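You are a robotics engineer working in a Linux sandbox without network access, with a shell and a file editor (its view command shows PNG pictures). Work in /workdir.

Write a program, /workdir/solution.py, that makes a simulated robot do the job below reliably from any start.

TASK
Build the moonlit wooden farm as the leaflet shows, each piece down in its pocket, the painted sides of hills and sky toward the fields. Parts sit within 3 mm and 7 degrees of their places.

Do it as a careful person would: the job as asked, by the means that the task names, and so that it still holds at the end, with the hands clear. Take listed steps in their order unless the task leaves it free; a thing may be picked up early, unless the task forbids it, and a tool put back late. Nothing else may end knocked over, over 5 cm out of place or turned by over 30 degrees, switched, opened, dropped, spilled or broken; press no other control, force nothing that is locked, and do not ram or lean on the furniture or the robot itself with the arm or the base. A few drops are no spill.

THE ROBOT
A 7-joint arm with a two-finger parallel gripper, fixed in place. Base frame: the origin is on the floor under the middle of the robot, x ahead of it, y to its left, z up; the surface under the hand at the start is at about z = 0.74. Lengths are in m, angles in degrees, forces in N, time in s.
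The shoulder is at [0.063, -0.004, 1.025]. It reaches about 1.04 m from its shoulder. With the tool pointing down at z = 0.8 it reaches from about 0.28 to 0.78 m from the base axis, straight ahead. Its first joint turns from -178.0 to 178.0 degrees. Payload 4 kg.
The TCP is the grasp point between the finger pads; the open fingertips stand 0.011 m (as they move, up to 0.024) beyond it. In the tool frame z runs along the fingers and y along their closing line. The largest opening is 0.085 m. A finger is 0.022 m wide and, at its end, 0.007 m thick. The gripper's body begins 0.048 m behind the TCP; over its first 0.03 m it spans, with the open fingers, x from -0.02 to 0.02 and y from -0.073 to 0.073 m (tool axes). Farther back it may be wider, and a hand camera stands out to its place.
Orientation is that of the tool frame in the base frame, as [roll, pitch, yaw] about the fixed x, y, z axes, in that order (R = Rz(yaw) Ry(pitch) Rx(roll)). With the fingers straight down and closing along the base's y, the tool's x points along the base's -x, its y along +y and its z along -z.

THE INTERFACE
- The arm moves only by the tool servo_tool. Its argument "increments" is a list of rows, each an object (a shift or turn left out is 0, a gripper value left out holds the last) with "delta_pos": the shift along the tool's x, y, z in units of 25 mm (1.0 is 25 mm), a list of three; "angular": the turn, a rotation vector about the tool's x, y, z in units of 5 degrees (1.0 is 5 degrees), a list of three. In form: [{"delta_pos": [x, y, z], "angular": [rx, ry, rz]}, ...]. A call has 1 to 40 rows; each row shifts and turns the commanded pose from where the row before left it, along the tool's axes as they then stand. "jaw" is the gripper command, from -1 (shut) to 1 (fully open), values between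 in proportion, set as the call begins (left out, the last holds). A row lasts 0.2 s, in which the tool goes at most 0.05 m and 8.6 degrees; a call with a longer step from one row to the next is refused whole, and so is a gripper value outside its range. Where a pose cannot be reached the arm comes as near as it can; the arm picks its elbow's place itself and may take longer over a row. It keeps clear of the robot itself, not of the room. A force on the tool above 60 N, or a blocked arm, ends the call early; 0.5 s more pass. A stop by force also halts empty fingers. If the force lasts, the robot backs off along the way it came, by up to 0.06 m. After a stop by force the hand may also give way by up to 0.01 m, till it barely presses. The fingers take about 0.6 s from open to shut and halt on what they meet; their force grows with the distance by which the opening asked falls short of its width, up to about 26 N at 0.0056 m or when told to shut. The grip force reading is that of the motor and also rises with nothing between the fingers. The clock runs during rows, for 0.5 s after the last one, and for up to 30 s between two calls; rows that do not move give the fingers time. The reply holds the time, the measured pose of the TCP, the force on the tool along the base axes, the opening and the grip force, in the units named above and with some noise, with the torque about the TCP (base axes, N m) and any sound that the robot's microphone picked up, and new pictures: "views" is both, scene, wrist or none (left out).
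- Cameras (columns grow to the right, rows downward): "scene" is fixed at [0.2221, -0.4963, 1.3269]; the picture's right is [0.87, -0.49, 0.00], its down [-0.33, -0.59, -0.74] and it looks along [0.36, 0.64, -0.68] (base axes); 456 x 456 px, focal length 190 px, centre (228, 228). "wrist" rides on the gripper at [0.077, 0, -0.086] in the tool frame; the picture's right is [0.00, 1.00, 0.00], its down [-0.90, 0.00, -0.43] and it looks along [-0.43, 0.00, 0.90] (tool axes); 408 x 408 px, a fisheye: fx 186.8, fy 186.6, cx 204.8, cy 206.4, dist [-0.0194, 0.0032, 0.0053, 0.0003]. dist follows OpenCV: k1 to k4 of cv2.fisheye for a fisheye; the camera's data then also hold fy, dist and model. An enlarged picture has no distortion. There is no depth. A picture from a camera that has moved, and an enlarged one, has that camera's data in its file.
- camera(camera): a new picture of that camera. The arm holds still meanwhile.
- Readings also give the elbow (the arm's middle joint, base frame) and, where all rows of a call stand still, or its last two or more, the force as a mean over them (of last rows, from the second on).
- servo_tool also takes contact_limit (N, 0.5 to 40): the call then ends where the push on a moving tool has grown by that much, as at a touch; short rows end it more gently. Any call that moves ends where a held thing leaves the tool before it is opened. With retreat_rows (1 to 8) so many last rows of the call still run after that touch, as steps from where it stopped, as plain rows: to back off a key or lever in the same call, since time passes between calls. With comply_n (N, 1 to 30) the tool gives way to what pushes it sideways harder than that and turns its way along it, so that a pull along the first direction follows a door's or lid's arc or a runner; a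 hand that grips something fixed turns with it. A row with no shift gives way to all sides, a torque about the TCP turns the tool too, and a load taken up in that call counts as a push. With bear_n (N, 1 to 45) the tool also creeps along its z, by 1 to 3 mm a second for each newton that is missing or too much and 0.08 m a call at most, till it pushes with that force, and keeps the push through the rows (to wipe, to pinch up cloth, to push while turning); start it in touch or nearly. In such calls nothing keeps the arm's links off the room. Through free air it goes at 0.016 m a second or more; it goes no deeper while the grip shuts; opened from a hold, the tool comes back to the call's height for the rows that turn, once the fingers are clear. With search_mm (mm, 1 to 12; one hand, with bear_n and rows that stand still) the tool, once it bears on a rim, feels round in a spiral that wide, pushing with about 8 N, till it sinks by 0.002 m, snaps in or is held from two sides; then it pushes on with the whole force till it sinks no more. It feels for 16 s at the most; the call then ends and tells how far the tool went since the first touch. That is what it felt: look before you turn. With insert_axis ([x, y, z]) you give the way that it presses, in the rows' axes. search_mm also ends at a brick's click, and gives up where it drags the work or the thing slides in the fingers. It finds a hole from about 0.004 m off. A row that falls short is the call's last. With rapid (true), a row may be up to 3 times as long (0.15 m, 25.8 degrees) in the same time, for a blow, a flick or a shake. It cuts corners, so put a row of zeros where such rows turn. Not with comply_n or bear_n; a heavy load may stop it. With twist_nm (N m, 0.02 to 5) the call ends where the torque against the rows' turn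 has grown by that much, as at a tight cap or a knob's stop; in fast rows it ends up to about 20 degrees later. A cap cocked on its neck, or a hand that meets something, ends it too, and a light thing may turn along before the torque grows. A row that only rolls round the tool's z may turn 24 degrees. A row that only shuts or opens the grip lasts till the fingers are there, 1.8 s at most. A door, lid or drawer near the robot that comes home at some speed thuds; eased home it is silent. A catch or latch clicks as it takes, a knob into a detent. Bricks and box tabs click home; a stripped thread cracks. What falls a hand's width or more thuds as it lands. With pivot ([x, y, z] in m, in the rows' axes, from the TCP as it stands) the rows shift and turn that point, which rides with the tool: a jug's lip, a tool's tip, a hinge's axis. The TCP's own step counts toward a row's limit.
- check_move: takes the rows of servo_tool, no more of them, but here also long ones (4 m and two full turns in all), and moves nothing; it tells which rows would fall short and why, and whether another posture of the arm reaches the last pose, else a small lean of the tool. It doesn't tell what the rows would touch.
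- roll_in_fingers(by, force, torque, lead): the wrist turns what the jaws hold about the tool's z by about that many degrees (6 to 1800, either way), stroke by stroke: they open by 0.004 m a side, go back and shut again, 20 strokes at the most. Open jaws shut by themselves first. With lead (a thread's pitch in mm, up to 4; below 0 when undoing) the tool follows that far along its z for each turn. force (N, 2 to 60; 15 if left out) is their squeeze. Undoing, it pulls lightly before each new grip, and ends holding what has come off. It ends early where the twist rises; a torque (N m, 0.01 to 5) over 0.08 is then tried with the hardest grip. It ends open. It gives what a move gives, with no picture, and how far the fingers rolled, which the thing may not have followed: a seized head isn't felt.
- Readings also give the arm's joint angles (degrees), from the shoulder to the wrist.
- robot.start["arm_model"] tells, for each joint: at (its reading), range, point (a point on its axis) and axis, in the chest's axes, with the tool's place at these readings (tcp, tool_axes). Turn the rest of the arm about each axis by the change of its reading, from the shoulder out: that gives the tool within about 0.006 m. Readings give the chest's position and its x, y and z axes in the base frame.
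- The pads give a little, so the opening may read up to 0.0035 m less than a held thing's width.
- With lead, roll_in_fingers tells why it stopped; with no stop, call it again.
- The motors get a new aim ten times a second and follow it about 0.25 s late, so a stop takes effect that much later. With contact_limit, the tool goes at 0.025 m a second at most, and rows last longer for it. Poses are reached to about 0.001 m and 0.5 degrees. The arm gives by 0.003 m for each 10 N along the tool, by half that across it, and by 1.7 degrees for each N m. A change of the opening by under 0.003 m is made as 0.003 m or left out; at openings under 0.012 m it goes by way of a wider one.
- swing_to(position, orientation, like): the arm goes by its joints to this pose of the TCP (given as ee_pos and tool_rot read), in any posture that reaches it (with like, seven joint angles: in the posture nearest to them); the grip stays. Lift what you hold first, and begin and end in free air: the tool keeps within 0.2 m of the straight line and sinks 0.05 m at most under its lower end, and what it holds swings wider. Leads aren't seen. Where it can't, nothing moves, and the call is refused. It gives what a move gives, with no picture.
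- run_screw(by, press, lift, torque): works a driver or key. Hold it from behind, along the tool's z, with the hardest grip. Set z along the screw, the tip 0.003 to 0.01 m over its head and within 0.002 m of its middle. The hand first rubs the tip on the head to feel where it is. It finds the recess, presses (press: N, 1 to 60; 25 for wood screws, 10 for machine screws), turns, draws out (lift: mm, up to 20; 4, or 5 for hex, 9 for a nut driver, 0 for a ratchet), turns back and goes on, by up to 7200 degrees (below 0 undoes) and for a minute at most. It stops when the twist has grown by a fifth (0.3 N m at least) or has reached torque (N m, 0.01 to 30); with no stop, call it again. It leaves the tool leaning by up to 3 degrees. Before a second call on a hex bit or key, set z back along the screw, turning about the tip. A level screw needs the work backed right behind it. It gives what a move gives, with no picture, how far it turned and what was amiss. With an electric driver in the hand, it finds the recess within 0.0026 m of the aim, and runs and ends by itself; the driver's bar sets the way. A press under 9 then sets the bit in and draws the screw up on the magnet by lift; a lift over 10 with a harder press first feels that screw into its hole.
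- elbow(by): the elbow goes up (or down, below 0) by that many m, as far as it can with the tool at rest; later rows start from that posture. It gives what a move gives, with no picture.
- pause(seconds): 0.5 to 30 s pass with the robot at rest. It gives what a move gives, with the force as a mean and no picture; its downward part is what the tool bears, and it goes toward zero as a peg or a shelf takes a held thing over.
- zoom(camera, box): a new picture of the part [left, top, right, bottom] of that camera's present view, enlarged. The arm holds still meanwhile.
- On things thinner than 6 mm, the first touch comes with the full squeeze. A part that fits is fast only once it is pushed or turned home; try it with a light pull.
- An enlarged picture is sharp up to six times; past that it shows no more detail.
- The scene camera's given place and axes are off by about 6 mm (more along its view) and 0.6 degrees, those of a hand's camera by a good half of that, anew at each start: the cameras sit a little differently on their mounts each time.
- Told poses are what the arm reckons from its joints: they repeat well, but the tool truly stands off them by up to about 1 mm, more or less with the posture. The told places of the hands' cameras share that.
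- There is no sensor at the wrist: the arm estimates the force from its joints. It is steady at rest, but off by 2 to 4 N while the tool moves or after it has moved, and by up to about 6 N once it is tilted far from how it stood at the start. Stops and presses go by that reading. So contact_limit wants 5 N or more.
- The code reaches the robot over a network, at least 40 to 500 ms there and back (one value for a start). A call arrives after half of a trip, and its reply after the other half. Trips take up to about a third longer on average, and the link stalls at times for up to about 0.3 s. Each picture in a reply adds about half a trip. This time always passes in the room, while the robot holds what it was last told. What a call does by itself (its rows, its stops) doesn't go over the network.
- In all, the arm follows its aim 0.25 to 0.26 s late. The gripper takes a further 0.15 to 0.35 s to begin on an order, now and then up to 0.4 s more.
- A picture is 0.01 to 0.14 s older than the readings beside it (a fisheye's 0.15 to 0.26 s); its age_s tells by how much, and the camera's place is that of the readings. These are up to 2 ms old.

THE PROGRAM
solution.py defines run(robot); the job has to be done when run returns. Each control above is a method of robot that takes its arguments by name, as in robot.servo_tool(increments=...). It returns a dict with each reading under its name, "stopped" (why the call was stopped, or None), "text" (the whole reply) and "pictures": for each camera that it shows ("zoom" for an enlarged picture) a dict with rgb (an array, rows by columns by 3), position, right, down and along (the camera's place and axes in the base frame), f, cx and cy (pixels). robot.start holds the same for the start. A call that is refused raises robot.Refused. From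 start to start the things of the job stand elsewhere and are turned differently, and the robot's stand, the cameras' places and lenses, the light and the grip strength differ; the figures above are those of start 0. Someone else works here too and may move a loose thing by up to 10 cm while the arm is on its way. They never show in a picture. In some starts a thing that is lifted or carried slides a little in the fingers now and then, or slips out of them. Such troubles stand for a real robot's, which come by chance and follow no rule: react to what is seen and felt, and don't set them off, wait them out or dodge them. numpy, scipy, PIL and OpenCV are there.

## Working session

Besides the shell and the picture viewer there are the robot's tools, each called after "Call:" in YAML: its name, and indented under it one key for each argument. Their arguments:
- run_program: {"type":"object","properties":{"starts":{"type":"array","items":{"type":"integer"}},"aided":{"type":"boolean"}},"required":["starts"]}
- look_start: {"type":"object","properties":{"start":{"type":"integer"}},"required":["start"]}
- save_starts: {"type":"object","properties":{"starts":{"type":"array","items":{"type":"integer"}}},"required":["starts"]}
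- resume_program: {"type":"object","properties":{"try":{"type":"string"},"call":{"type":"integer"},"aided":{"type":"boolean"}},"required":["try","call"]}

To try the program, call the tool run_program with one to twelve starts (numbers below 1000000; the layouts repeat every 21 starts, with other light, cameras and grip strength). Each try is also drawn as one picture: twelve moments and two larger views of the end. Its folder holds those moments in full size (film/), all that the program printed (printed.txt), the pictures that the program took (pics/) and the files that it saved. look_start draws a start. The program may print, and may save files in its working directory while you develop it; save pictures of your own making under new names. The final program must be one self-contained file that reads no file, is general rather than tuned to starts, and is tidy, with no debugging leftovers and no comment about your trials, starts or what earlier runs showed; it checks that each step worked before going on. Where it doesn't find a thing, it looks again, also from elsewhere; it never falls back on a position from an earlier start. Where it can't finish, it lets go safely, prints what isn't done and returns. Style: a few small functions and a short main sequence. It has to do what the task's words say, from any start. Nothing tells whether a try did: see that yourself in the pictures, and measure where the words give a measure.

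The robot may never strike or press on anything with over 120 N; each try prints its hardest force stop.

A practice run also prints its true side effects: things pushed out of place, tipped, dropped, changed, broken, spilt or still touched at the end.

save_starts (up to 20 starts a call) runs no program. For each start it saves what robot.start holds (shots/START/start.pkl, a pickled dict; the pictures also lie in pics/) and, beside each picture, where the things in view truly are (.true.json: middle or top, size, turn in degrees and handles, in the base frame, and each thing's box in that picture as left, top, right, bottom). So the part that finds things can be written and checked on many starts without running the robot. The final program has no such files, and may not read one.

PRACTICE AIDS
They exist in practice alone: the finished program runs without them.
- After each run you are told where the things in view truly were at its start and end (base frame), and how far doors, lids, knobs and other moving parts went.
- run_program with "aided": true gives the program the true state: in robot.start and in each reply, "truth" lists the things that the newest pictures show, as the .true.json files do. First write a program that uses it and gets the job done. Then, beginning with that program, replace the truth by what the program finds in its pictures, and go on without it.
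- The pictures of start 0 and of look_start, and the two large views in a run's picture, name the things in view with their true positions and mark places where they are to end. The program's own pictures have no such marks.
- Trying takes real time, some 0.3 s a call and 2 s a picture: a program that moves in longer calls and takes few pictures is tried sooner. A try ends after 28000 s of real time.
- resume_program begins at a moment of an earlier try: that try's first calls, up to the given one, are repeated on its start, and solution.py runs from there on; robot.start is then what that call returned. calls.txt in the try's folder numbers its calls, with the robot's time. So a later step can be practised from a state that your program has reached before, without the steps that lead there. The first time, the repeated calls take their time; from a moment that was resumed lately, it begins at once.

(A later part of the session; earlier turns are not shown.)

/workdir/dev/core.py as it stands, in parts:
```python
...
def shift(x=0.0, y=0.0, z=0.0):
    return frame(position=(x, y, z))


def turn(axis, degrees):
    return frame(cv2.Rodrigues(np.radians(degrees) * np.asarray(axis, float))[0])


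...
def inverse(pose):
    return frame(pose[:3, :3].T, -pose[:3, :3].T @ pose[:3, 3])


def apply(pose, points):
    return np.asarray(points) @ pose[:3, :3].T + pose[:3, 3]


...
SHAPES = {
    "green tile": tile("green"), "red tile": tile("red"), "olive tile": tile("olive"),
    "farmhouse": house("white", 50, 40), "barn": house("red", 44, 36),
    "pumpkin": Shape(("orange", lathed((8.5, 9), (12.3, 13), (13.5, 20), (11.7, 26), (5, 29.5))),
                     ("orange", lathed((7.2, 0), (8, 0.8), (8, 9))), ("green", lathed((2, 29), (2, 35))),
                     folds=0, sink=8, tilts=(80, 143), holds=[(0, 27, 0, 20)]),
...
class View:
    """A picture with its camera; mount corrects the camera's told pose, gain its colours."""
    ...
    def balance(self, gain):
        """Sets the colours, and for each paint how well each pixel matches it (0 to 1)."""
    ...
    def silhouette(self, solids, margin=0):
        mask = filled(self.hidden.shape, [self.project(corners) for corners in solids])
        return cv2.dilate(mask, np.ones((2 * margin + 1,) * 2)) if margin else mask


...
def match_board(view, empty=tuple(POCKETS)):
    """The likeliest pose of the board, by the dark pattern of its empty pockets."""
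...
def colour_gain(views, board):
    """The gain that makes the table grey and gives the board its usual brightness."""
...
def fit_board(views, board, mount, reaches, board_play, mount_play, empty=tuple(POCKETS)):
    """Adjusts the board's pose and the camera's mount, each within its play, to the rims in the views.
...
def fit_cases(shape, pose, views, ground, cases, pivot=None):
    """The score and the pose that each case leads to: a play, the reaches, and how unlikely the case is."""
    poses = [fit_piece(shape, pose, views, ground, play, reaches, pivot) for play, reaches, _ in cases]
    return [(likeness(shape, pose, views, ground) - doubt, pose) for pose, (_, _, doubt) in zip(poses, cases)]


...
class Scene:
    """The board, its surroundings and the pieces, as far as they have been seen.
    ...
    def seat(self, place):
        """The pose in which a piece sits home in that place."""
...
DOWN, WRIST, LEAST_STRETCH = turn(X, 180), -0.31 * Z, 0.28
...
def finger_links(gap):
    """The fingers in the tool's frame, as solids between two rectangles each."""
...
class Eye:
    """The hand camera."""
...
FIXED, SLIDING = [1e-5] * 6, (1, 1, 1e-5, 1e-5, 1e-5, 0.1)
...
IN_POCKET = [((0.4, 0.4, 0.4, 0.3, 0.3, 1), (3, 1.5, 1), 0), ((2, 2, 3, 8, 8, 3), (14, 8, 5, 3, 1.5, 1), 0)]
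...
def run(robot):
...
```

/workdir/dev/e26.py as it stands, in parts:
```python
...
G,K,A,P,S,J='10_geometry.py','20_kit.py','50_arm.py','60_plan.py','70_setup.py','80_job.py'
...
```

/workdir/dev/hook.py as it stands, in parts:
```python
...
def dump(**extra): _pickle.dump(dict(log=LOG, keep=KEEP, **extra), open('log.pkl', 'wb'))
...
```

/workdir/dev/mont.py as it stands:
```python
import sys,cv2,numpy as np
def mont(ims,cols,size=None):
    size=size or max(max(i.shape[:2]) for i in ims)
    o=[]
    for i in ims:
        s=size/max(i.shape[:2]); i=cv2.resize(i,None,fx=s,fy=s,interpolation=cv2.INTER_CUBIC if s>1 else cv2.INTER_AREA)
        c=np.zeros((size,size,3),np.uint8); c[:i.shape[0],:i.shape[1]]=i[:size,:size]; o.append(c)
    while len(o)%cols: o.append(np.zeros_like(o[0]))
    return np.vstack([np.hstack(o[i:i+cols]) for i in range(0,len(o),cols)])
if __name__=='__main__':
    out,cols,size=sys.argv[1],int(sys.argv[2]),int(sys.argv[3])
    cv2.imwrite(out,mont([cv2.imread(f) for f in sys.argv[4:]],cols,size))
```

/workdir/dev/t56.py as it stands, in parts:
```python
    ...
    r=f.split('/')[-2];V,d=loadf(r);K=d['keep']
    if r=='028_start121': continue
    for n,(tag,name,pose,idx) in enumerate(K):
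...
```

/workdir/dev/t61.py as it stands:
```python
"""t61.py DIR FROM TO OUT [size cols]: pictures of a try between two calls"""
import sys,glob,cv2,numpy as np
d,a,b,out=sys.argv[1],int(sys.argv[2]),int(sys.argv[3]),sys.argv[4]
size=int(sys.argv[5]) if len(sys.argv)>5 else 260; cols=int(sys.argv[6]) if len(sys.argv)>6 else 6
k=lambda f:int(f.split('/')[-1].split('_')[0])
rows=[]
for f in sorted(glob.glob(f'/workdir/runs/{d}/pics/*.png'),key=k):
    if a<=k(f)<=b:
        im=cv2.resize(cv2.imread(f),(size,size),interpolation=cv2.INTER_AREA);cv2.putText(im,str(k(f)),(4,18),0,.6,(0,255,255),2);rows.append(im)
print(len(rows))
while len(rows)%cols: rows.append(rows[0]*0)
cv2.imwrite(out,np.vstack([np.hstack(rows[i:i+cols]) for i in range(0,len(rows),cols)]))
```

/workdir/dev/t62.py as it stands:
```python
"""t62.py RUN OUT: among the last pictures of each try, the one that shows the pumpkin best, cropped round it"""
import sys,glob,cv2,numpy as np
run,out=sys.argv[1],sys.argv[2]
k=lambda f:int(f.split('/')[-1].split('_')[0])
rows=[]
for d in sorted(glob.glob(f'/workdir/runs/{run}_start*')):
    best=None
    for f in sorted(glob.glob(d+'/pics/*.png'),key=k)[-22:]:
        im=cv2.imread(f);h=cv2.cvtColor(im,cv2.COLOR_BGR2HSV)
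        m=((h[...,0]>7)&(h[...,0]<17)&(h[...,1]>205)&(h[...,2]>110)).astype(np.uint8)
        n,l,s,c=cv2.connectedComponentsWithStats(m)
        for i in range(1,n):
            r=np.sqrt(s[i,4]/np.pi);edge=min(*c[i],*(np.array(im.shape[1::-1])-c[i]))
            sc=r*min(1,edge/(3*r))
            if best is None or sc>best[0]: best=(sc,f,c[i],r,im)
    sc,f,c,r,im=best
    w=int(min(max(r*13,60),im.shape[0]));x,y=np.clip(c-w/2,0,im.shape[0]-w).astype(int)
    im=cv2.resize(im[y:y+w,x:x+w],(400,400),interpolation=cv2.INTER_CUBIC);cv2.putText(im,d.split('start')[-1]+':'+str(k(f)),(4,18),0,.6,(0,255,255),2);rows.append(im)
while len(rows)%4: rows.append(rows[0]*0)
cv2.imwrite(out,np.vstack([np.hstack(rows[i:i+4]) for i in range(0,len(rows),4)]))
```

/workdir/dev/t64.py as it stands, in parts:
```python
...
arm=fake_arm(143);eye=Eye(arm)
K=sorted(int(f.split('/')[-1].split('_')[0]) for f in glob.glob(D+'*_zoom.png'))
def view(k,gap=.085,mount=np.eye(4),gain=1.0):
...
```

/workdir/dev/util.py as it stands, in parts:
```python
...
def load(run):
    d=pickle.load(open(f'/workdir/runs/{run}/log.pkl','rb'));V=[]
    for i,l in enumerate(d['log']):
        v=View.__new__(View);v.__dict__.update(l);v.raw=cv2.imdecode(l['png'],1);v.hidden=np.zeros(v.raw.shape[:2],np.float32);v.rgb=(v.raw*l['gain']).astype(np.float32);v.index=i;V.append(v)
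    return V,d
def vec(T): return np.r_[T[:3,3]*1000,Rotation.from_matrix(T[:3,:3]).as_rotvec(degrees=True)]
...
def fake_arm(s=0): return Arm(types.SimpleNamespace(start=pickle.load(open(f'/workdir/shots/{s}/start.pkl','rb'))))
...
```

Call:
run_program:
  starts: [151,153,154,155,156,157,158,159,163,164,167,169]

```text
start 151: the program ran to its end; ended at 1235 s after 739 calls; force stops 0; side effects: none; picture: runs/033_start151/film.png
truly, at the start (base frame, m): night sky panel middle [0.543, 0.276, 0.823], turned -90.0 degrees; olive hill panel middle [0.488, 0.276, 0.801], turned -90.0 degrees; wide green hill middle [0.433, 0.338, 0.79], turned -90.0 degrees; narrow green hill middle [0.433, 0.206, 0.789], turned -90.0 degrees; wooden moon middle [0.368, 0.366, 0.821], turned -90.0 degrees; wooden tree middle [0.391, 0.301, 0.775], turned -131.0 degrees; wooden tree middle [0.59, 0.08, 0.773], turned 49.0 degrees; wooden tree middle [0.368, 0.181, 0.786], turned -90.0 degrees; green field tile middle [0.29, 0.287, 0.758], turned -54.0 degrees; red field tile middle [0.284, 0.079, 0.758], turned 48.0 degrees; olive field tile middle [0.291, 0.137, 0.758], turned 147.0 degrees; wooden barn middle [0.273, -0.106, 0.769], turned 19.0 degrees; barn roof middle [0.249, -0.18, 0.76], turned 174.0 degrees; wooden farmhouse middle [0.376, -0.285, 0.771], turned -84.0 degrees; farmhouse roof middle [0.504, -0.226, 0.761], turned -149.0 degrees; wooden chimney middle [0.328, -0.41, 0.763], turned -96.0 degrees
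truly, at the end (base frame, m): night sky panel middle [0.516, -0.003, 0.831], turned -90.0 degrees; olive hill panel middle [0.478, -0.003, 0.809], turned -90.0 degrees; wide green hill middle [0.456, 0.059, 0.798], turned -90.0 degrees; narrow green hill middle [0.456, -0.078, 0.797], turned -90.0 degrees; wooden moon middle [0.497, -0.039, 0.829], turned -90.0 degrees; wooden tree middle [0.378, -0.115, 0.794], turned 105.0 degrees; wooden tree middle [0.43, 0.001, 0.794], turned 46.0 degrees; wooden tree middle [0.43, -0.034, 0.794], turned -121.0 degrees; green field tile middle [0.356, 0.071, 0.77], turned -135.0 degrees; red field tile middle [0.356, 0.011, 0.77], turned 45.0 degrees; olive field tile middle [0.356, -0.049, 0.77], turned 135.0 degrees; wooden barn middle [0.413, 0.096, 0.781], turned 90.0 degrees; barn roof middle [0.414, 0.096, 0.808], turned -89.0 degrees; wooden farmhouse middle [0.421, -0.082, 0.783], turned -90.0 degrees; farmhouse roof middle [0.421, -0.082, 0.813], turned -90.0 degrees; wooden chimney middle [0.421, -0.082, 0.825], turned -89.0 degrees
Trouble: the farmhouse has moved
The farm is built.

start 153: the program ran to its end; ended at 1071 s after 698 calls; force stops 0; side effects: none; picture: runs/033_start153/film.png
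truly, at the start (base frame, m): night sky panel middle [0.295, 0.756, 0.823], turned -45.0 degrees; olive hill panel middle [0.256, 0.717, 0.801], turned -45.0 degrees; wide green hill middle [0.173, 0.722, 0.79], turned -45.0 degrees; narrow green hill middle [0.267, 0.629, 0.789], turned -45.0 degrees; wooden moon middle [0.107, 0.696, 0.821], turned -45.0 degrees; wooden tree middle [0.121, 0.644, 0.782], turned -44.0 degrees; wooden tree middle [0.054, 0.647, 0.782], turned 46.0 degrees; wooden tree middle [0.196, 0.506, 0.782], turned 34.0 degrees; green field tile middle [0.263, 0.426, 0.758], turned 145.0 degrees; red field tile middle [0.105, 0.59, 0.758], turned -28.0 degrees; olive field tile middle [0.151, 0.532, 0.758], turned 76.0 degrees; wooden barn middle [0.616, 0.438, 0.769], turned -25.0 degrees; barn roof middle [0.315, 0.347, 0.76], turned 149.0 degrees; wooden farmhouse middle [0.475, 0.199, 0.771], turned -164.0 degrees; farmhouse roof middle [0.542, 0.267, 0.761], turned -154.0 degrees; wooden chimney middle [0.672, 0.195, 0.763], turned -49.0 degrees
truly, at the end (base frame, m): night sky panel middle [0.473, 0.539, 0.831], turned -45.0 degrees; olive hill panel middle [0.446, 0.512, 0.809], turned -45.0 degrees; wide green hill middle [0.387, 0.541, 0.798], turned -45.0 degrees; narrow green hill middle [0.484, 0.444, 0.797], turned -45.0 degrees; wooden moon middle [0.485, 0.501, 0.829], turned -45.0 degrees; wooden tree middle [0.456, 0.363, 0.794], turned -44.0 degrees; wooden tree middle [0.434, 0.457, 0.794], turned -13.0 degrees; wooden tree middle [0.41, 0.482, 0.794], turned 10.0 degrees; green field tile middle [0.308, 0.479, 0.77], turned 180.0 degrees; red field tile middle [0.35, 0.437, 0.77], turned -90.0 degrees; olive field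 tile middle [0.393, 0.394, 0.77], turned 90.0 degrees; wooden barn middle [0.33, 0.537, 0.781], turned -45.0 degrees; barn roof middle [0.33, 0.537, 0.808], turned 135.0 degrees; wooden farmhouse middle [0.462, 0.416, 0.783], turned 135.0 degrees; farmhouse roof middle [0.462, 0.417, 0.813], turned -45.0 degrees; wooden chimney middle [0.462, 0.417, 0.825], turned -45.0 degrees
The farm is built.

start 154: the program ran to its end; ended at 1570 s after 874 calls; force stops 0; side effects: none; picture: runs/033_start154/film.png
truly, at the start (base frame, m): night sky panel middle [0.543, 0.376, 0.823], turned -90.0 degrees; olive hill panel middle [0.488, 0.376, 0.801], turned -90.0 degrees; wide green hill middle [0.433, 0.438, 0.79], turned -90.0 degrees; narrow green hill middle [0.433, 0.306, 0.789], turned -90.0 degrees; wooden moon middle [0.368, 0.466, 0.821], turned -90.0 degrees; wooden tree middle [0.368, 0.401, 0.786], turned -90.0 degrees; wooden tree middle [0.591, 0.346, 0.773], turned 128.0 degrees; wooden tree middle [0.294, 0.108, 0.782], turned -135.0 degrees; green field tile middle [0.315, 0.407, 0.758], turned 160.0 degrees; red field tile middle [0.294, 0.471, 0.758], turned 40.0 degrees; olive field tile middle [0.279, 0.197, 0.758], turned 47.0 degrees; wooden barn middle [0.384, -0.114, 0.769], turned 53.0 degrees; barn roof middle [0.227, -0.165, 0.756], turned -83.0 degrees; wooden farmhouse middle [0.424, -0.298, 0.771], turned 12.0 degrees; farmhouse roof middle [0.391, -0.209, 0.761], turned 32.0 degrees; wooden chimney middle [0.394, -0.334, 0.746], turned 93.0 degrees
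truly, at the end (base frame, m): night sky panel middle [0.516, 0.097, 0.831], turned -90.0 degrees; olive hill panel middle [0.478, 0.097, 0.809], turned -90.0 degrees; wide green hill middle [0.456, 0.158, 0.798], turned -90.0 degrees; narrow green hill middle [0.457, 0.022, 0.797], turned -90.0 degrees; wooden moon middle [0.497, 0.061, 0.829], turned -90.0 degrees; wooden tree middle [0.431, 0.101, 0.794], turned -151.0 degrees; wooden tree middle [0.378, -0.016, 0.794], turned 167.0 degrees; wooden tree middle [0.43, 0.066, 0.794], turned 165.0 degrees; green field tile middle [0.356, 0.171, 0.77], turned 135.0 degrees; red field tile middle [0.356, 0.111, 0.77], turned -45.0 degrees; olive field tile middle [0.357, 0.051, 0.77], turned 45.0 degrees; wooden barn middle [0.413, 0.197, 0.781], turned 90.0 degrees; barn roof middle [0.413, 0.197, 0.808], turned 90.0 degrees; wooden farmhouse middle [0.421, 0.018, 0.783], turned 90.0 degrees; farmhouse roof middle [0.421, 0.018, 0.813], turned 90.0 degrees; wooden chimney middle [0.421, 0.018, 0.825], turned 90.0 degrees
Trouble: stopped in row 3: the held thing left the tool; the commanded pose is now the measured one
The farm is built.

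start 155: the program ran to its end; ended at 1979 s after 1090 calls; force stops 0; side effects: none; picture: runs/033_start155/film.png
truly, at the start (base frame, m): night sky panel middle [0.685, -0.295, 0.823], turned -135.0 degrees; olive hill panel middle [0.646, -0.256, 0.801], turned -135.0 degrees; wide green hill middle [0.651, -0.173, 0.79], turned -135.0 degrees; narrow green hill middle [0.558, -0.267, 0.789], turned -135.0 degrees; wooden moon middle [0.625, -0.108, 0.821], turned -135.0 degrees; wooden tree middle [0.677, -0.354, 0.773], turned -96.0 degrees; wooden tree middle [0.506, -0.187, 0.782], turned -4.0 degrees; wooden tree middle [0.567, -0.481, 0.773], turned -131.0 degrees; green field tile middle [0.517, -0.13, 0.758], turned -135.0 degrees; red field tile middle [0.547, -0.064, 0.758], turned -180.0 degrees; olive field tile middle [0.402, -0.225, 0.758], turned -144.0 degrees; wooden barn middle [0.071, -0.468, 0.767], turned 172.0 degrees; barn roof middle [0.25, -0.656, 0.76], turned -65.0 degrees; wooden farmhouse middle [0.185, -0.7, 0.771], turned 104.0 degrees; farmhouse roof middle [0.001, -0.543, 0.76], turned 141.0 degrees; wooden chimney middle [0.435, -0.577, 0.763], turned 180.0 degrees
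truly, at the end (base frame, m): night sky panel middle [0.469, -0.473, 0.834], turned -135.0 degrees; olive hill panel middle [0.441, -0.447, 0.809], turned -135.0 degrees; wide green hill middle [0.47, -0.388, 0.798], turned -135.0 degrees; narrow green hill middle [0.373, -0.485, 0.797], turned -135.0 degrees; wooden moon middle [0.431, -0.485, 0.829], turned -135.0 degrees; wooden tree middle [0.292, -0.456, 0.794], turned -123.0 degrees; wooden tree middle [0.386, -0.435, 0.794], turned -33.0 degrees; wooden tree middle [0.411, -0.409, 0.794], turned -134.0 degrees; green field tile middle [0.408, -0.308, 0.77], turned 180.0 degrees; red field tile middle [0.365, -0.35, 0.77], turned 90.0 degrees; olive field tile middle [0.324, -0.393, 0.77], turned 180.0 degrees; wooden barn middle [0.467, -0.33, 0.781], turned -135.0 degrees; barn roof middle [0.467, -0.33, 0.808], turned 45.0 degrees; wooden farmhouse middle [0.346, -0.462, 0.783], turned 45.0 degrees; farmhouse roof middle [0.346, -0.462, 0.813], turned -135.0 degrees; wooden chimney middle [0.346, -0.462, 0.825], turned -135.0 degrees
Trouble: the fingers missed the green tile
Trouble: stopped in row 6: the held thing left the tool; the commanded pose is now the measured one
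Trouble: the sky does not sit home
Trouble: stopped in row 8: the held thing left the tool; the commanded pose is now the measured one
The farm is built.

start 156: the program ran to its end; ended at 1362 s after 771 calls; force stops 0; side effects: none; picture: runs/033_start156/film.png
truly, at the start (base frame, m): night sky panel middle [0.721, -0.189, 0.823], turned -135.0 degrees; olive hill panel middle [0.682, -0.15, 0.801], turned -135.0 degrees; wide green hill middle [0.687, -0.067, 0.79], turned -135.0 degrees; narrow green hill middle [0.593, -0.161, 0.789], turned -135.0 degrees; wooden moon middle [0.66, -0.001, 0.821], turned -135.0 degrees; wooden tree middle [0.769, -0.216, 0.773], turned 57.0 degrees; wooden tree middle [0.572, -0.09, 0.786], turned -135.0 degrees; wooden tree middle [0.354, -0.183, 0.782], turned -139.0 degrees; green field tile middle [0.544, -0.012, 0.758], turned -135.0 degrees; red field tile middle [0.593, 0.037, 0.758], turned -135.0 degrees; olive field tile middle [0.516, -0.078, 0.758], turned 89.0 degrees; wooden barn middle [0.296, -0.591, 0.769], turned 102.0 degrees; barn roof middle [0.068, -0.424, 0.76], turned -73.0 degrees; wooden farmhouse middle [0.289, -0.415, 0.771], turned 180.0 degrees; farmhouse roof middle [0.144, -0.54, 0.761], turned 154.0 degrees; wooden chimney middle [0.233, -0.301, 0.763], turned -2.0 degrees
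truly, at the end (base frame, m): night sky panel middle [0.503, -0.368, 0.831], turned -135.0 degrees; olive hill panel middle [0.477, -0.341, 0.809], turned -135.0 degrees; wide green hill middle [0.506, -0.281, 0.798], turned -135.0 degrees; narrow green hill middle [0.409, -0.378, 0.797], turned -135.0 degrees; wooden moon middle [0.465, -0.379, 0.829], turned -135.0 degrees; wooden tree middle [0.327, -0.35, 0.794], turned 43.0 degrees; wooden tree middle [0.421, -0.328, 0.794], turned -165.0 degrees; wooden tree middle [0.446, -0.304, 0.794], turned -151.0 degrees; green field tile middle [0.443, -0.201, 0.77], turned 180.0 degrees; red field tile middle [0.401, -0.244, 0.77], turned -180.0 degrees; olive field tile middle [0.359, -0.287, 0.77], turned 90.0 degrees; wooden barn middle [0.501, -0.224, 0.781], turned -135.0 degrees; barn roof middle [0.501, -0.224, 0.808], turned 45.0 degrees; wooden farmhouse middle [0.38, -0.355, 0.783], turned -135.0 degrees; farmhouse roof middle [0.38, -0.355, 0.813], turned -135.0 degrees; wooden chimney middle [0.38, -0.354, 0.825], turned -45.0 degrees
The farm is built.

start 157: the program ran to its end; ended at 1527 s after 831 calls; force stops 0; side effects: none; picture: runs/033_start157/film.png
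truly, at the start (base frame, m): night sky panel middle [0.685, -0.224, 0.823], turned -135.0 degrees; olive hill panel middle [0.646, -0.185, 0.801], turned -135.0 degrees; wide green hill middle [0.651, -0.103, 0.79], turned -135.0 degrees; narrow green hill middle [0.558, -0.196, 0.789], turned -135.0 degrees; wooden moon middle [0.625, -0.037, 0.821], turned -135.0 degrees; wooden tree middle [0.386, -0.171, 0.782], turned -156.0 degrees; wooden tree middle [0.579, -0.083, 0.786], turned -45.0 degrees; wooden tree middle [0.73, -0.245, 0.773], turned -128.0 degrees; green field tile middle [0.52, -0.076, 0.758], turned -103.0 degrees; red field tile middle [0.558, 0.002, 0.758], turned -135.0 degrees; olive field tile middle [0.341, -0.216, 0.758], turned 152.0 degrees; wooden barn middle [0.256, -0.549, 0.769], turned 149.0 degrees; barn roof middle [0.062, -0.44, 0.76], turned -57.0 degrees; wooden farmhouse middle [0.244, -0.641, 0.771], turned -68.0 degrees; farmhouse roof middle [0.124, -0.626, 0.761], turned -90.0 degrees; wooden chimney middle [0.206, -0.315, 0.763], turned -112.0 degrees
truly, at the end (base frame, m): night sky panel middle [0.469, -0.403, 0.831], turned -135.0 degrees; olive hill panel middle [0.442, -0.376, 0.809], turned -135.0 degrees; wide green hill middle [0.47, -0.317, 0.798], turned -135.0 degrees; narrow green hill middle [0.373, -0.414, 0.797], turned -135.0 degrees; wooden moon middle [0.43, -0.414, 0.829], turned -135.0 degrees; wooden tree middle [0.411, -0.339, 0.794], turned -173.0 degrees; wooden tree middle [0.387, -0.363, 0.794], turned -105.0 degrees; wooden tree middle [0.292, -0.385, 0.794], turned -76.0 degrees; green field tile middle [0.409, -0.237, 0.77], turned -90.0 degrees; red field tile middle [0.366, -0.279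, 0.77], turned 90.0 degrees; olive field tile middle [0.324, -0.322, 0.77], turned 180.0 degrees; wooden barn middle [0.467, -0.26, 0.781], turned -135.0 degrees; barn roof middle [0.467, -0.26, 0.808], turned 45.0 degrees; wooden farmhouse middle [0.346, -0.39, 0.783], turned -135.0 degrees; farmhouse roof middle [0.346, -0.391, 0.813], turned -135.0 degrees; wooden chimney middle [0.346, -0.391, 0.825], turned -135.0 degrees
The farm is built.

start 158: the program ran to its end; ended at 1183 s after 726 calls; force stops 0; side effects: none; picture: runs/033_start158/film.png
truly, at the start (base frame, m): night sky panel middle [0.756, -0.224, 0.823], turned -135.0 degrees; olive hill panel middle [0.717, -0.185, 0.801], turned -135.0 degrees; wide green hill middle [0.722, -0.103, 0.79], turned -135.0 degrees; narrow green hill middle [0.629, -0.196, 0.789], turned -135.0 degrees; wooden moon middle [0.696, -0.037, 0.821], turned -135.0 degrees; wooden tree middle [0.544, -0.084, 0.782], turned -83.0 degrees; wooden tree middle [0.607, -0.125, 0.786], turned -135.0 degrees; wooden tree middle [0.721, -0.332, 0.773], turned 39.0 degrees; red field tile middle [0.639, -0.023, 0.758], turned 146.0 degrees; olive field tile middle [0.514, -0.136, 0.758], turned -173.0 degrees; wooden barn middle [0.19, -0.658, 0.766], turned 98.0 degrees; barn roof middle [0.128, -0.441, 0.76], turned -65.0 degrees; wooden farmhouse middle [0.405, -0.551, 0.771], turned 25.0 degrees; farmhouse roof middle [0.273, -0.315, 0.761], turned 76.0 degrees; wooden chimney middle [0.107, -0.54, 0.763], turned 73.0 degrees; wooden silo middle [0.354, -0.622, 0.78], turned -108.0 degrees
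truly, at the end (base frame, m): night sky panel middle [0.539, -0.403, 0.831], turned -135.0 degrees; olive hill panel middle [0.512, -0.376, 0.809], turned -135.0 degrees; wide green hill middle [0.541, -0.317, 0.798], turned -135.0 degrees; narrow green hill middle [0.444, -0.414, 0.797], turned -135.0 degrees; wooden moon middle [0.501, -0.414, 0.829], turned -135.0 degrees; wooden tree middle [0.482, -0.339, 0.794], turned -105.0 degrees; wooden tree middle [0.457, -0.363, 0.794], turned -165.0 degrees; wooden tree middle [0.362, -0.384, 0.794], turned -4.0 degrees; green field tile middle [0.479, -0.237, 0.77], turned 180.0 degrees; red field tile middle [0.437, -0.28, 0.77], turned 90.0 degrees; olive field tile middle [0.394, -0.322, 0.77], turned -180.0 degrees; wooden barn middle [0.537, -0.259, 0.781], turned -135.0 degrees; barn roof middle [0.537, -0.259, 0.808], turned 45.0 degrees; wooden farmhouse middle [0.416, -0.391, 0.783], turned 45.0 degrees; farmhouse roof middle [0.417, -0.39, 0.813], turned 45.0 degrees; wooden chimney middle [0.416, -0.391, 0.825], turned 136.0 degrees
The farm is built.

start 159: the program ran to its end; ended at 1477 s after 827 calls; force stops 0; side effects: none; picture: runs/033_start159/film.png
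truly, at the start (base frame, m): night sky panel middle [0.685, -0.224, 0.823], turned -135.0 degrees; olive hill panel middle [0.646, -0.185, 0.801], turned -135.0 degrees; wide green hill middle [0.651, -0.103, 0.79], turned -135.0 degrees; narrow green hill middle [0.558, -0.196, 0.789], turned -135.0 degrees; wooden moon middle [0.625, -0.037, 0.821], turned -135.0 degrees; wooden tree middle [0.583, -0.357, 0.782], turned -173.0 degrees; wooden tree middle [0.489, -0.072, 0.782], turned -22.0 degrees; wooden tree middle [0.525, -0.408, 0.782], turned 47.0 degrees; green field tile middle [0.642, -0.326, 0.754], turned -70.0 degrees; red field tile middle [0.591, 0.001, 0.758], turned -4.0 degrees; olive field tile middle [0.34, -0.219, 0.758], turned -29.0 degrees; wooden barn middle [0.365, -0.545, 0.769], turned -50.0 degrees; barn roof middle [0.185, -0.288, 0.758], turned -39.0 degrees; wooden farmhouse middle [0.225, -0.535, 0.771], turned -133.0 degrees; farmhouse roof middle [0.143, -0.549, 0.761], turned 153.0 degrees; wooden chimney middle [0.254, -0.47, 0.763], turned -70.0 degrees
truly, at the end (base frame, m): night sky panel middle [0.469, -0.403, 0.831], turned -135.0 degrees; olive hill panel middle [0.442, -0.376, 0.809], turned -135.0 degrees; wide green hill middle [0.471, -0.317, 0.798], turned -135.0 degrees; narrow green hill middle [0.373, -0.414, 0.797], turned -135.0 degrees; wooden moon middle [0.43, -0.414, 0.829], turned -135.0 degrees; wooden tree middle [0.292, -0.385, 0.794], turned -151.0 degrees; wooden tree middle [0.412, -0.339, 0.794], turned -55.0 degrees; wooden tree middle [0.387, -0.363, 0.794], turned 46.0 degrees; green field tile middle [0.408, -0.237, 0.77], turned -90.0 degrees; red field tile middle [0.366, -0.279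, 0.77], turned -90.0 degrees; olive field tile middle [0.324, -0.322, 0.77], turned 0.0 degrees; wooden barn middle [0.467, -0.26, 0.781], turned 45.0 degrees; barn roof middle [0.467, -0.259, 0.808], turned 45.0 degrees; wooden farmhouse middle [0.346, -0.39, 0.783], turned -135.0 degrees; farmhouse roof middle [0.346, -0.39, 0.813], turned -135.0 degrees; wooden chimney middle [0.346, -0.39, 0.825], turned -45.0 degrees
Trouble: the moon does not sit home
The farm is built.

start 163: the program ran to its end; ended at 1301 s after 830 calls; force stops 0; side effects: none; picture: runs/033_start163/film.png
truly, at the start (base frame, m): night sky panel middle [0.685, -0.295, 0.823], turned -135.0 degrees; olive hill panel middle [0.646, -0.256, 0.801], turned -135.0 degrees; wide green hill middle [0.651, -0.173, 0.79], turned -135.0 degrees; narrow green hill middle [0.558, -0.267, 0.789], turned -135.0 degrees; wooden moon middle [0.625, -0.108, 0.821], turned -135.0 degrees; wooden tree middle [0.529, -0.132, 0.782], turned -62.0 degrees; wooden tree middle [0.537, -0.196, 0.786], turned -135.0 degrees; wooden tree middle [0.431, -0.204, 0.782], turned 62.0 degrees; green field tile middle [0.652, -0.387, 0.754], turned -69.0 degrees; red field tile middle [0.559, -0.089, 0.758], turned 41.0 degrees; olive field tile middle [0.5, -0.172, 0.758], turned 137.0 degrees; wooden barn middle [0.351, -0.629, 0.769], turned 73.0 degrees; barn roof middle [0.178, -0.361, 0.758], turned 167.0 degrees; wooden farmhouse middle [0.101, -0.469, 0.771], turned 79.0 degrees; farmhouse roof middle [0.129, -0.687, 0.761], turned 133.0 degrees; wooden chimney middle [0.21, -0.749, 0.763], turned 101.0 degrees
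truly, at the end (base frame, m): night sky panel middle [0.469, -0.474, 0.831], turned -135.0 degrees; olive hill panel middle [0.441, -0.447, 0.809], turned -135.0 degrees; wide green hill middle [0.47, -0.388, 0.798], turned -135.0 degrees; narrow green hill middle [0.373, -0.485, 0.797], turned -135.0 degrees; wooden moon middle [0.43, -0.485, 0.829], turned -135.0 degrees; wooden tree middle [0.292, -0.455, 0.794], turned -109.0 degrees; wooden tree middle [0.411, -0.41, 0.794], turned -165.0 degrees; wooden tree middle [0.386, -0.434, 0.794], turned 44.0 degrees; green field tile middle [0.409, -0.308, 0.77], turned -90.0 degrees; red field tile middle [0.366, -0.35, 0.77], turned 0.0 degrees; olive field tile middle [0.323, -0.392, 0.77], turned 90.0 degrees; wooden barn middle [0.467, -0.33, 0.781], turned 45.0 degrees; barn roof middle [0.467, -0.33, 0.808], turned -135.0 degrees; wooden farmhouse middle [0.346, -0.461, 0.783], turned 45.0 degrees; farmhouse roof middle [0.346, -0.461, 0.813], turned -135.0 degrees; wooden chimney middle [0.346, -0.461, 0.825], turned 135.0 degrees
Trouble: the fingers missed the olive tile
Trouble: the olive tile is not where it was
The farm is built.

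start 164: the program ran to its end; ended at 1139 s after 694 calls; force stops 0; side effects: none; picture: runs/033_start164/film.png
truly, at the start (base frame, m): night sky panel middle [0.685, -0.154, 0.823], turned -135.0 degrees; olive hill panel middle [0.646, -0.115, 0.801], turned -135.0 degrees; wide green hill middle [0.651, -0.032, 0.79], turned -135.0 degrees; narrow green hill middle [0.558, -0.125, 0.789], turned -135.0 degrees; wooden moon middle [0.625, 0.034, 0.821], turned -135.0 degrees; wooden tree middle [0.431, -0.059, 0.782], turned -64.0 degrees; wooden tree middle [0.537, -0.055, 0.786], turned -135.0 degrees; wooden tree middle [0.666, -0.225, 0.773], turned -34.0 degrees; green field tile middle [0.578, 0.093, 0.758], turned -56.0 degrees; red field tile middle [0.375, -0.117, 0.758], turned 140.0 degrees; olive field tile middle [0.487, -0.033, 0.758], turned 70.0 degrees; wooden barn middle [0.14, -0.365, 0.769], turned -114.0 degrees; barn roof middle [0.073, -0.344, 0.76], turned 125.0 degrees; wooden farmhouse middle [0.225, -0.349, 0.771], turned -74.0 degrees; farmhouse roof middle [0.221, -0.233, 0.761], turned -95.0 degrees; wooden chimney middle [0.245, -0.557, 0.763], turned 29.0 degrees
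truly, at the end (base frame, m): night sky panel middle [0.469, -0.332, 0.831], turned -135.0 degrees; olive hill panel middle [0.441, -0.305, 0.809], turned -135.0 degrees; wide green hill middle [0.47, -0.246, 0.798], turned -135.0 degrees; narrow green hill middle [0.373, -0.343, 0.797], turned -135.0 degrees; wooden moon middle [0.43, -0.343, 0.829], turned -135.0 degrees; wooden tree middle [0.411, -0.268, 0.794], turned -75.0 degrees; wooden tree middle [0.386, -0.292, 0.794], turned 179.0 degrees; wooden tree middle [0.292, -0.314, 0.794], turned -135.0 degrees; green field tile middle [0.408, -0.166, 0.77], turned -90.0 degrees; red field tile middle [0.365, -0.208, 0.77], turned 90.0 degrees; olive field tile middle [0.324, -0.251, 0.77], turned 0.0 degrees; wooden barn middle [0.466, -0.189, 0.781], turned 45.0 degrees; barn roof middle [0.465, -0.189, 0.808], turned -135.0 degrees; wooden farmhouse middle [0.346, -0.32, 0.783], turned -135.0 degrees; farmhouse roof middle [0.346, -0.319, 0.813], turned -135.0 degrees; wooden chimney middle [0.346, -0.319, 0.825], turned 44.0 degrees
The farm is built.

start 167: the program ran to its end; ended at 1326 s after 782 calls; force stops 0; side effects: none; picture: runs/033_start167/film.png
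truly, at the start (base frame, m): night sky panel middle [0.721, -0.189, 0.823], turned -135.0 degrees; olive hill panel middle [0.682, -0.15, 0.801], turned -135.0 degrees; wide green hill middle [0.687, -0.067, 0.79], turned -135.0 degrees; narrow green hill middle [0.593, -0.161, 0.789], turned -135.0 degrees; wooden moon middle [0.66, -0.002, 0.821], turned -135.0 degrees; wooden tree middle [0.614, -0.048, 0.786], turned -135.0 degrees; wooden tree middle [0.505, -0.11, 0.782], turned -144.0 degrees; wooden tree middle [0.737, -0.24, 0.773], turned 27.0 degrees; green field tile middle [0.551, -0.042, 0.758], turned -31.0 degrees; red field tile middle [0.611, 0.055, 0.758], turned 131.0 degrees; olive field tile middle [0.457, -0.077, 0.758], turned -65.0 degrees; wooden barn middle [0.191, -0.39, 0.769], turned -8.0 degrees; barn roof middle [0.136, -0.576, 0.76], turned 38.0 degrees; wooden farmhouse middle [0.343, -0.475, 0.771], turned 21.0 degrees; farmhouse roof middle [0.343, -0.154, 0.761], turned 101.0 degrees; wooden chimney middle [0.131, -0.422, 0.763], turned -169.0 degrees
truly, at the end (base frame, m): night sky panel middle [0.503, -0.368, 0.831], turned -135.0 degrees; olive hill panel middle [0.477, -0.341, 0.809], turned -135.0 degrees; wide green hill middle [0.505, -0.282, 0.798], turned -135.0 degrees; narrow green hill middle [0.408, -0.378, 0.797], turned -135.0 degrees; wooden moon middle [0.465, -0.379, 0.829], turned -135.0 degrees; wooden tree middle [0.422, -0.328, 0.794], turned 167.0 degrees; wooden tree middle [0.447, -0.304, 0.794], turned -169.0 degrees; wooden tree middle [0.327, -0.349, 0.794], turned 27.0 degrees; green field tile middle [0.444, -0.202, 0.77], turned -90.0 degrees; red field tile middle [0.401, -0.244, 0.77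], turned 90.0 degrees; olive field tile middle [0.359, -0.286, 0.77], turned -90.0 degrees; wooden barn middle [0.501, -0.224, 0.781], turned 45.0 degrees; barn roof middle [0.501, -0.224, 0.808], turned 45.0 degrees; wooden farmhouse middle [0.381, -0.355, 0.783], turned 45.0 degrees; farmhouse roof middle [0.381, -0.354, 0.813], turned 45.0 degrees; wooden chimney middle [0.381, -0.355, 0.825], turned -135.0 degrees
The farm is built.

start 169: the program ran to its end; ended at 1879 s after 1159 calls; force stops 0; side effects: none; picture: runs/033_start169/film.png
truly, at the start (base frame, m): night sky panel middle [0.721, -0.26, 0.823], turned -135.0 degrees; olive hill panel middle [0.682, -0.221, 0.801], turned -135.0 degrees; wide green hill middle [0.687, -0.138, 0.79], turned -135.0 degrees; narrow green hill middle [0.593, -0.231, 0.789], turned -135.0 degrees; wooden moon middle [0.66, -0.072, 0.821], turned -135.0 degrees; wooden tree middle [0.389, -0.221, 0.782], turned -67.0 degrees; wooden tree middle [0.673, -0.468, 0.752], turned -148.0 degrees; wooden tree middle [0.682, -0.363, 0.773], turned 69.0 degrees; green field tile middle [0.75, -0.305, 0.749], turned -89.0 degrees; red field tile middle [0.607, -0.005, 0.758], turned -70.0 degrees; olive field tile middle [0.528, -0.139, 0.758], turned 29.0 degrees; wooden barn middle [0.124, -0.467, 0.769], turned -146.0 degrees; barn roof middle [0.199, -0.6, 0.76], turned 120.0 degrees; wooden farmhouse middle [0.244, -0.723, 0.771], turned 104.0 degrees; farmhouse roof middle [0.157, -0.403, 0.761], turned -35.0 degrees; wooden chimney middle [0.214, -0.465, 0.763], turned 37.0 degrees
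truly, at the end (base frame, m): night sky panel middle [0.505, -0.438, 0.831], turned -135.0 degrees; olive hill panel middle [0.478, -0.411, 0.809], turned -135.0 degrees; wide green hill middle [0.506, -0.352, 0.798], turned -135.0 degrees; narrow green hill middle [0.409, -0.449, 0.797], turned -135.0 degrees; wooden moon middle [0.466, -0.449, 0.829], turned -135.0 degrees; wooden tree middle [0.447, -0.374, 0.794], turned -81.0 degrees; wooden tree middle [0.328, -0.42, 0.794], turned 149.0 degrees; wooden tree middle [0.422, -0.398, 0.794], turned 45.0 degrees; green field tile middle [0.444, -0.272, 0.77], turned -90.0 degrees; red field tile middle [0.402, -0.315, 0.77], turned -90.0 degrees; olive field tile middle [0.359, -0.357, 0.77], turned 0.0 degrees; wooden barn middle [0.502, -0.294, 0.781], turned -135.0 degrees; barn roof middle [0.502, -0.294, 0.808], turned -135.0 degrees; wooden farmhouse middle [0.382, -0.425, 0.783], turned 45.0 degrees; farmhouse roof middle [0.382, -0.425, 0.813], turned 45.0 degrees; wooden chimney middle [0.382, -0.425, 0.825], turned 45.0 degrees
Trouble: the farmhouse has moved
Trouble: stopped in row 20: the held thing left the tool; the commanded pose is now the measured one
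The farm is built.
```

```bash
cd /workdir; ls runs | grep -c ^032; tail -3 runs/033_start155/calls.txt; ls runs/033_start155/pics/*.png | sed 's/.*\///;s/_zoom.png//' | sort -n | tail -56 | tr '\n' ' '; python3 dev/t61.py 033_start155 1040 1200 /tmp/a.png 200 8
```

```text
0
1088 1975.1 s zoom
1089 1975.7 s zoom
1090 1978.7 s servo_tool
976 978 980 982 984 986 988 990 992 994 995 998 999 1003 1004 1006 1007 1009 1010 1017 1018 1019 1030 1031 1032 1051 1052 1053 1075 1076 1077 1095 1096 1097 1115 1116 1118 1119 1125 1127 1129 1131 1133 1135 1137 1139 1141 1142 1144 1145 1147 1149 1151 1152 1154 1155 31
```

View /tmp/a.png

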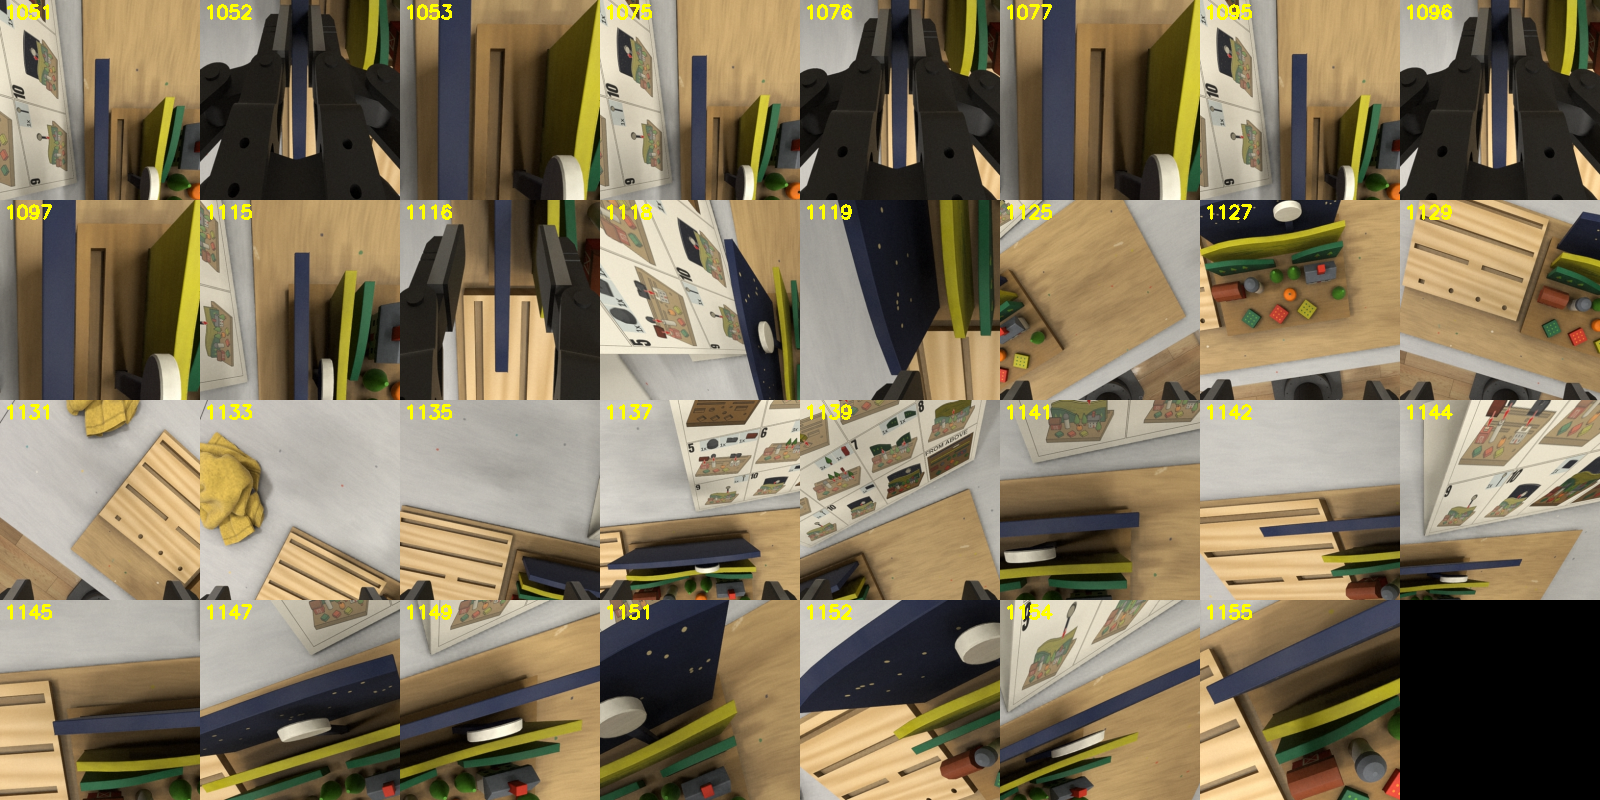

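```bash
cd /workdir/dev && cat > rp.py <<'E'
"""offline replay of a final build's pictures: R=Replay('033_start155'); R.V(k,gap), R.scene"""
from util import *
class Replay:
    def __init__(s,run):
        s.D=f'/workdir/runs/{run}/pics/';s.eye=Eye(fake_arm(int(run.split('start')[1])%21))
        s.K=K=sorted(int(f.split('/')[-1].split('_')[0]) for f in glob.glob(s.D+'*_zoom.png'));s.mount,s.gain=np.eye(4),1.0
        try: s.mount,s.gain,s.scene=pickle.load(open(f'/tmp/{run}.pkl','rb'));return
        except OSError: pass
        n=len(glob.glob(s.D+'*_wrist.png'))-1
        v=s.V(K[n-1],.085);board,_,sh=fit_board([v],match_board(v),np.eye(4),(5,4,2),(10,10,10,1,1,3),FIXED)
        views=[s.V(k,.085) for k in K[n:n+9]];mount=np.eye(4)
        for some,reaches in ((views[:6],(5,4,3)),(views,(10,7,4,3,2,1,1))):
            board,mount,sh=fit_board(some,board,mount,reaches,(10,10,2,.1,.1,2),(4,4,4,.5,.5,.5))
        board=shift(*board[:3,3])@turn(Z,np.degrees(np.arctan2(board[1,0],board[0,0])));s.mount=mount
        S=[s.V(k,.085) for k in K[n+9:n+17]];s.gain=colour_gain(S,board)
        for v in S: v.balance(s.gain)
        s.scene=Scene(board,S);pickle.dump((s.mount,s.gain,s.scene),open(f'/tmp/{run}.pkl','wb'))
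    def V(s,k,gap):
        p=json.load(open(f'{s.D}{k:03d}_zoom.json'));p['rgb']=cv2.imread(f'{s.D}{k:03d}_zoom.png')[:,:,::-1].copy()
        v=View(p,s.mount,s.gain);v.tool=v.told@inverse(s.eye.place);v.index=k
        v.hidden=v.silhouette([apply(v.tool,l) for l in finger_links(gap)]);return v
E
cat > t69.py <<'E'
from rp import *
R=Replay('033_start155');sc=R.scene;sky=SHAPES['sky'];seat=sc.seat('sky')
for ks in ([(1115,.033),(1116,.033),(1118,.07),(1119,.07)],[(k,.07) for k in (1141,1142,1144,1145)]):
    vs=[R.V(*k) for k in ks]
    for s,p in fit_cases(sky,seat,vs,sc.ground,IN_POCKET,seat): print([k[0] for k in ks],'%.2f'%s,(apply(inverse(seat)@p,sky.middle)-sky.middle)*1000,vec(inverse(seat)@p)[3:])
for k in (1009,1017,1030,1051,1075,1095,1115): print(k,vec(inverse(sc.board)@R.V(k,.009).tool@inverse(turn(Z,90)@DOWN)))
E
OMP_NUM_THREADS=1 python3 t69.py; cd ..; echo "sky/olive seat checks and final presses in dev runs:"; grep -h -B1 " seat " runs/0{26,27,28,30}_*/out.txt | head -0; python3 - <<'E'
import glob,re,numpy as np
D={};S={}
for f in sorted(glob.glob('/workdir/runs/0[23]*/out.txt')):
    if int(f.split('/')[-2][:3]) not in (21,22,26,27,28,30): continue
    step=None;prev=None
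    for l in open(f):
        if 'STEP' in l: step=l.split('STEP ')[1].strip()
        if ' down ' in l and step in('sky','olive hill','wide hill','narrow hill'):
            v=[np.array(x.split(),float) for x in re.findall(r'\[([^\],]*)\]',l)];prev=(v[1][2],'MISS' in l);D.setdefault(step,[]).append(v[1][2])
for k,v in D.items(): print(k,len(v),np.histogram(v,np.arange(-5,11))[0])
E
```

```text
[1115, 1116, 1118, 1119] 0.88 [-0.1   0.97  1.46] [-1.42 -0.02  0.02]
[1115, 1116, 1118, 1119] 0.89 [-0.14  0.94  1.69] [-1.63 -0.02  0.  ]
[1141, 1142, 1144, 1145] 0.89 [-0.15  1.23  0.03] [-0.67 -0.06 -0.04]
[1141, 1142, 1144, 1145] 0.89 [-0.05  1.27  2.27] [-1.57 -0.15 -0.05]
1009 [ 117.18  106.33  183.1     0.44    0.71 -179.76]
1017 [ 115.63    1.98  164.57    0.23   -7.65 -179.63]
1030 [118.02   3.46 166.99   0.27  15.46 179.08]
1051 [ 118.55    4.73  175.21   -0.26  -15.72 -179.06]
1075 [116.02   6.32 180.93   0.3   15.71 179.29]
1095 [ 116.03    5.93  180.95   -0.29  -16.27 -179.23]
1115 [  91.45    5.81  187.89   -0.66  -16.51 -179.19]
sky/olive seat checks and final presses in dev runs:
wide hill 76 [ 0  3  2  1 27 41  1  0  0  0  0  0  0  0  0]
narrow hill 84 [ 2  0  2  0 20 49  0  0  0  0  0  0  0  0  0]
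olive hill 80 [ 0  0  0  0 15 49 13  0  2  0  0  0  0  0  0]
sky 101 [ 2 10  8  1 11 34 25  1  0  0  0  0  0  0  0]
```

```bash
cd /workdir/dev && cat > t70.py <<'E'
"""seat checks of panels in the dev logs: how much higher one end is than the other by the free fit"""
from util import *
import re
S={}
for f in sorted(glob.glob('/workdir/runs/0[23]*/log.pkl')):
    r=f.split('/')[-2]
    if int(r[:3]) not in (21,22,26,27,28,30) or r=='028_start121': continue
    names=[k[1] for k in pickle.load(open(f,'rb'))['keep'] if k[0]=='seat']
    lines=[l for l in open(f.replace('log.pkl','out.txt')) if '   seat ' in l]
    for n,l in zip(names,lines):
        if SHAPES[n].folds==1:
            a,b=map(float,l.split('seat')[1].split()[:2]);off,rot=[np.array(x.split(),float) for x in re.findall(r'\[([^\]]*)\]',l)]
            d=abs(np.radians(rot[0]))*SHAPES[n].size[1]*1000;S.setdefault(n,[]).append(d)
            if d>2.5: print(r,n,'%.1f'%d,l.strip())
for n,v in S.items(): print(n,len(v),np.histogram(v,np.arange(0,6.1,.5))[0])
E
OMP_NUM_THREADS=1 python3 t70.py
```

```text
021_start25 wide hill 7.6 941 v153   seat 0.72 0.92 [0.1 0.9 4. ] [-3.8  0.6  0.4]
021_start25 wide hill 8.0 949 v156   seat 0.82 0.83 [0.3 0.9 4.1] [-4.   0.2  0.2]
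021_start48 olive hill 2.5 1335 v242   seat 0.83 0.82 [-0.8 -0.1  0.5] [-0.6  1.   0.1]
021_start48 olive hill 3.8 1459 v264   seat 0.82 0.77 [-1.1 -0.3  1.4] [-0.9  1.5  0.1]
022_start64 sky 70.7 176 v34    seat 0.11 0.18 [  0.2 -14.7 -11.7] [16.9  0.6 -0.1]
022_start64 sky 4.6 183 v40    seat 0.05 0.37 [  1.    3.2 -34.4] [ 1.1  2.2 -0.3]
026_start91 sky 2.5 1434 v231   seat 0.87 0.88 [-0.4  0.3 -1.2] [-0.6  0.2  0.1]
027_start106 narrow hill 8.5 1547 v262   seat 0.64 0.90 [-0.3  0.5  3.7] [-5.4 -0.6 -0.2]
027_start106 narrow hill 8.6 1554 v265   seat 0.73 0.86 [-0.4  0.2  3.6] [-5.5 -0.5 -0.2]
027_start106 sky 2.9 2093 v372   seat 0.88 0.88 [-0.7 -0.1 -0. ] [-0.7  0.3  0. ]
027_start111 olive hill 8.8 1134 v167   seat 0.79 0.89 [0.1 0.5 3.4] [ 2.1  0.2 -0.1]
027_start111 olive hill 8.8 1147 v173   seat 0.87 0.88 [0.2 0.6 3.3] [ 2.1  0.  -0. ]
027_start114 sky 45.6 1198 v220   seat 0.18 0.32 [ 0.5 11.3 -4.8] [-10.9  -0.3   0.1]
027_start114 sky 39.3 1207 v226   seat 0.24 0.45 [ 0.4 -2.7 -2.9] [-9.4 -0.3  0.2]
027_start114 olive hill 2.9 1624 v341   seat 0.84 0.84 [0.1 0.5 0.4] [-0.7 -0.1  0.1]
027_start114 sky 3.8 1929 v434   seat 0.82 0.82 [-0.1  0.2  0.3] [-0.9 -0.1  0. ]
027_start115 sky 2.5 1844 v276   seat 0.89 0.89 [ 2.1  1.3 -0.6] [-0.6 -1.8  0.1]
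028_start120 sky 2.5 1528 v249   seat 0.84 0.85 [-0.1  0.8 -1. ] [-0.6  0.2  0.2]
028_start124 sky 3.3 1084 v209   seat 0.78 0.76 [-1.2  0.1 -2. ] [-0.8  0.9  0.3]
028_start125 sky 9.6 994 v160   seat 0.10 0.57 [-5.9 -4.7  3.3] [ 2.3 -3.3 -1.1]
028_start125 sky 3.3 1601 v278   seat 0.89 0.90 [-0.3  0.8  0. ] [-0.8  0.2  0.1]
028_start127 sky 2.9 316 v51    seat 0.04 0.42 [ 4.8 -1.2 -8.8] [-0.7  6.6  0.3]
028_start127 sky 2.9 326 v57    seat 0.05 0.39 [  2.6   0.8 -24.3] [ 0.7  2.9 -0.3]
030_start121 sky 5.4 1548 v248   seat 0.83 0.88 [-0.1  3.1 -5.1] [1.3 0.1 0. ]
030_start133 olive hill 8.8 1325 v239   seat 0.76 0.73 [-1.2  0.6  2.8] [-2.1  0.1 -0.4]
030_start137 sky 48.1 990 v159   seat 0.19 0.23 [ 0.5 13.4 -7.2] [-11.5   1.    0.1]
030_start137 sky 2.5 1469 v254   seat 0.90 0.86 [-0.8  1.4 -1.2] [-0.6  0.3  0.2]
030_start138 sky 7.5 343 v55    seat 0.13 0.59 [-6.3 -2.4  1.3] [ 1.8 -3.8 -0.9]
wide hill 74 [23 31 15  3  0  0  0  0  0  0  0  0]
narrow hill 71 [31 31  7  0  0  0  0  0  0  0  0  0]
olive hill 175 [83 40 27 15  4  2  0  1  0  0  0  0]
sky 245 [137  56  21  10   3   7   2   1   0   1   1   0]
```

```bash
cd /workdir && python3 dev/t61.py 033_start155 940 1032 /tmp/a.png 200 8; python3 dev/t62.py 033 /tmp/b.png
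```

```text
34
```

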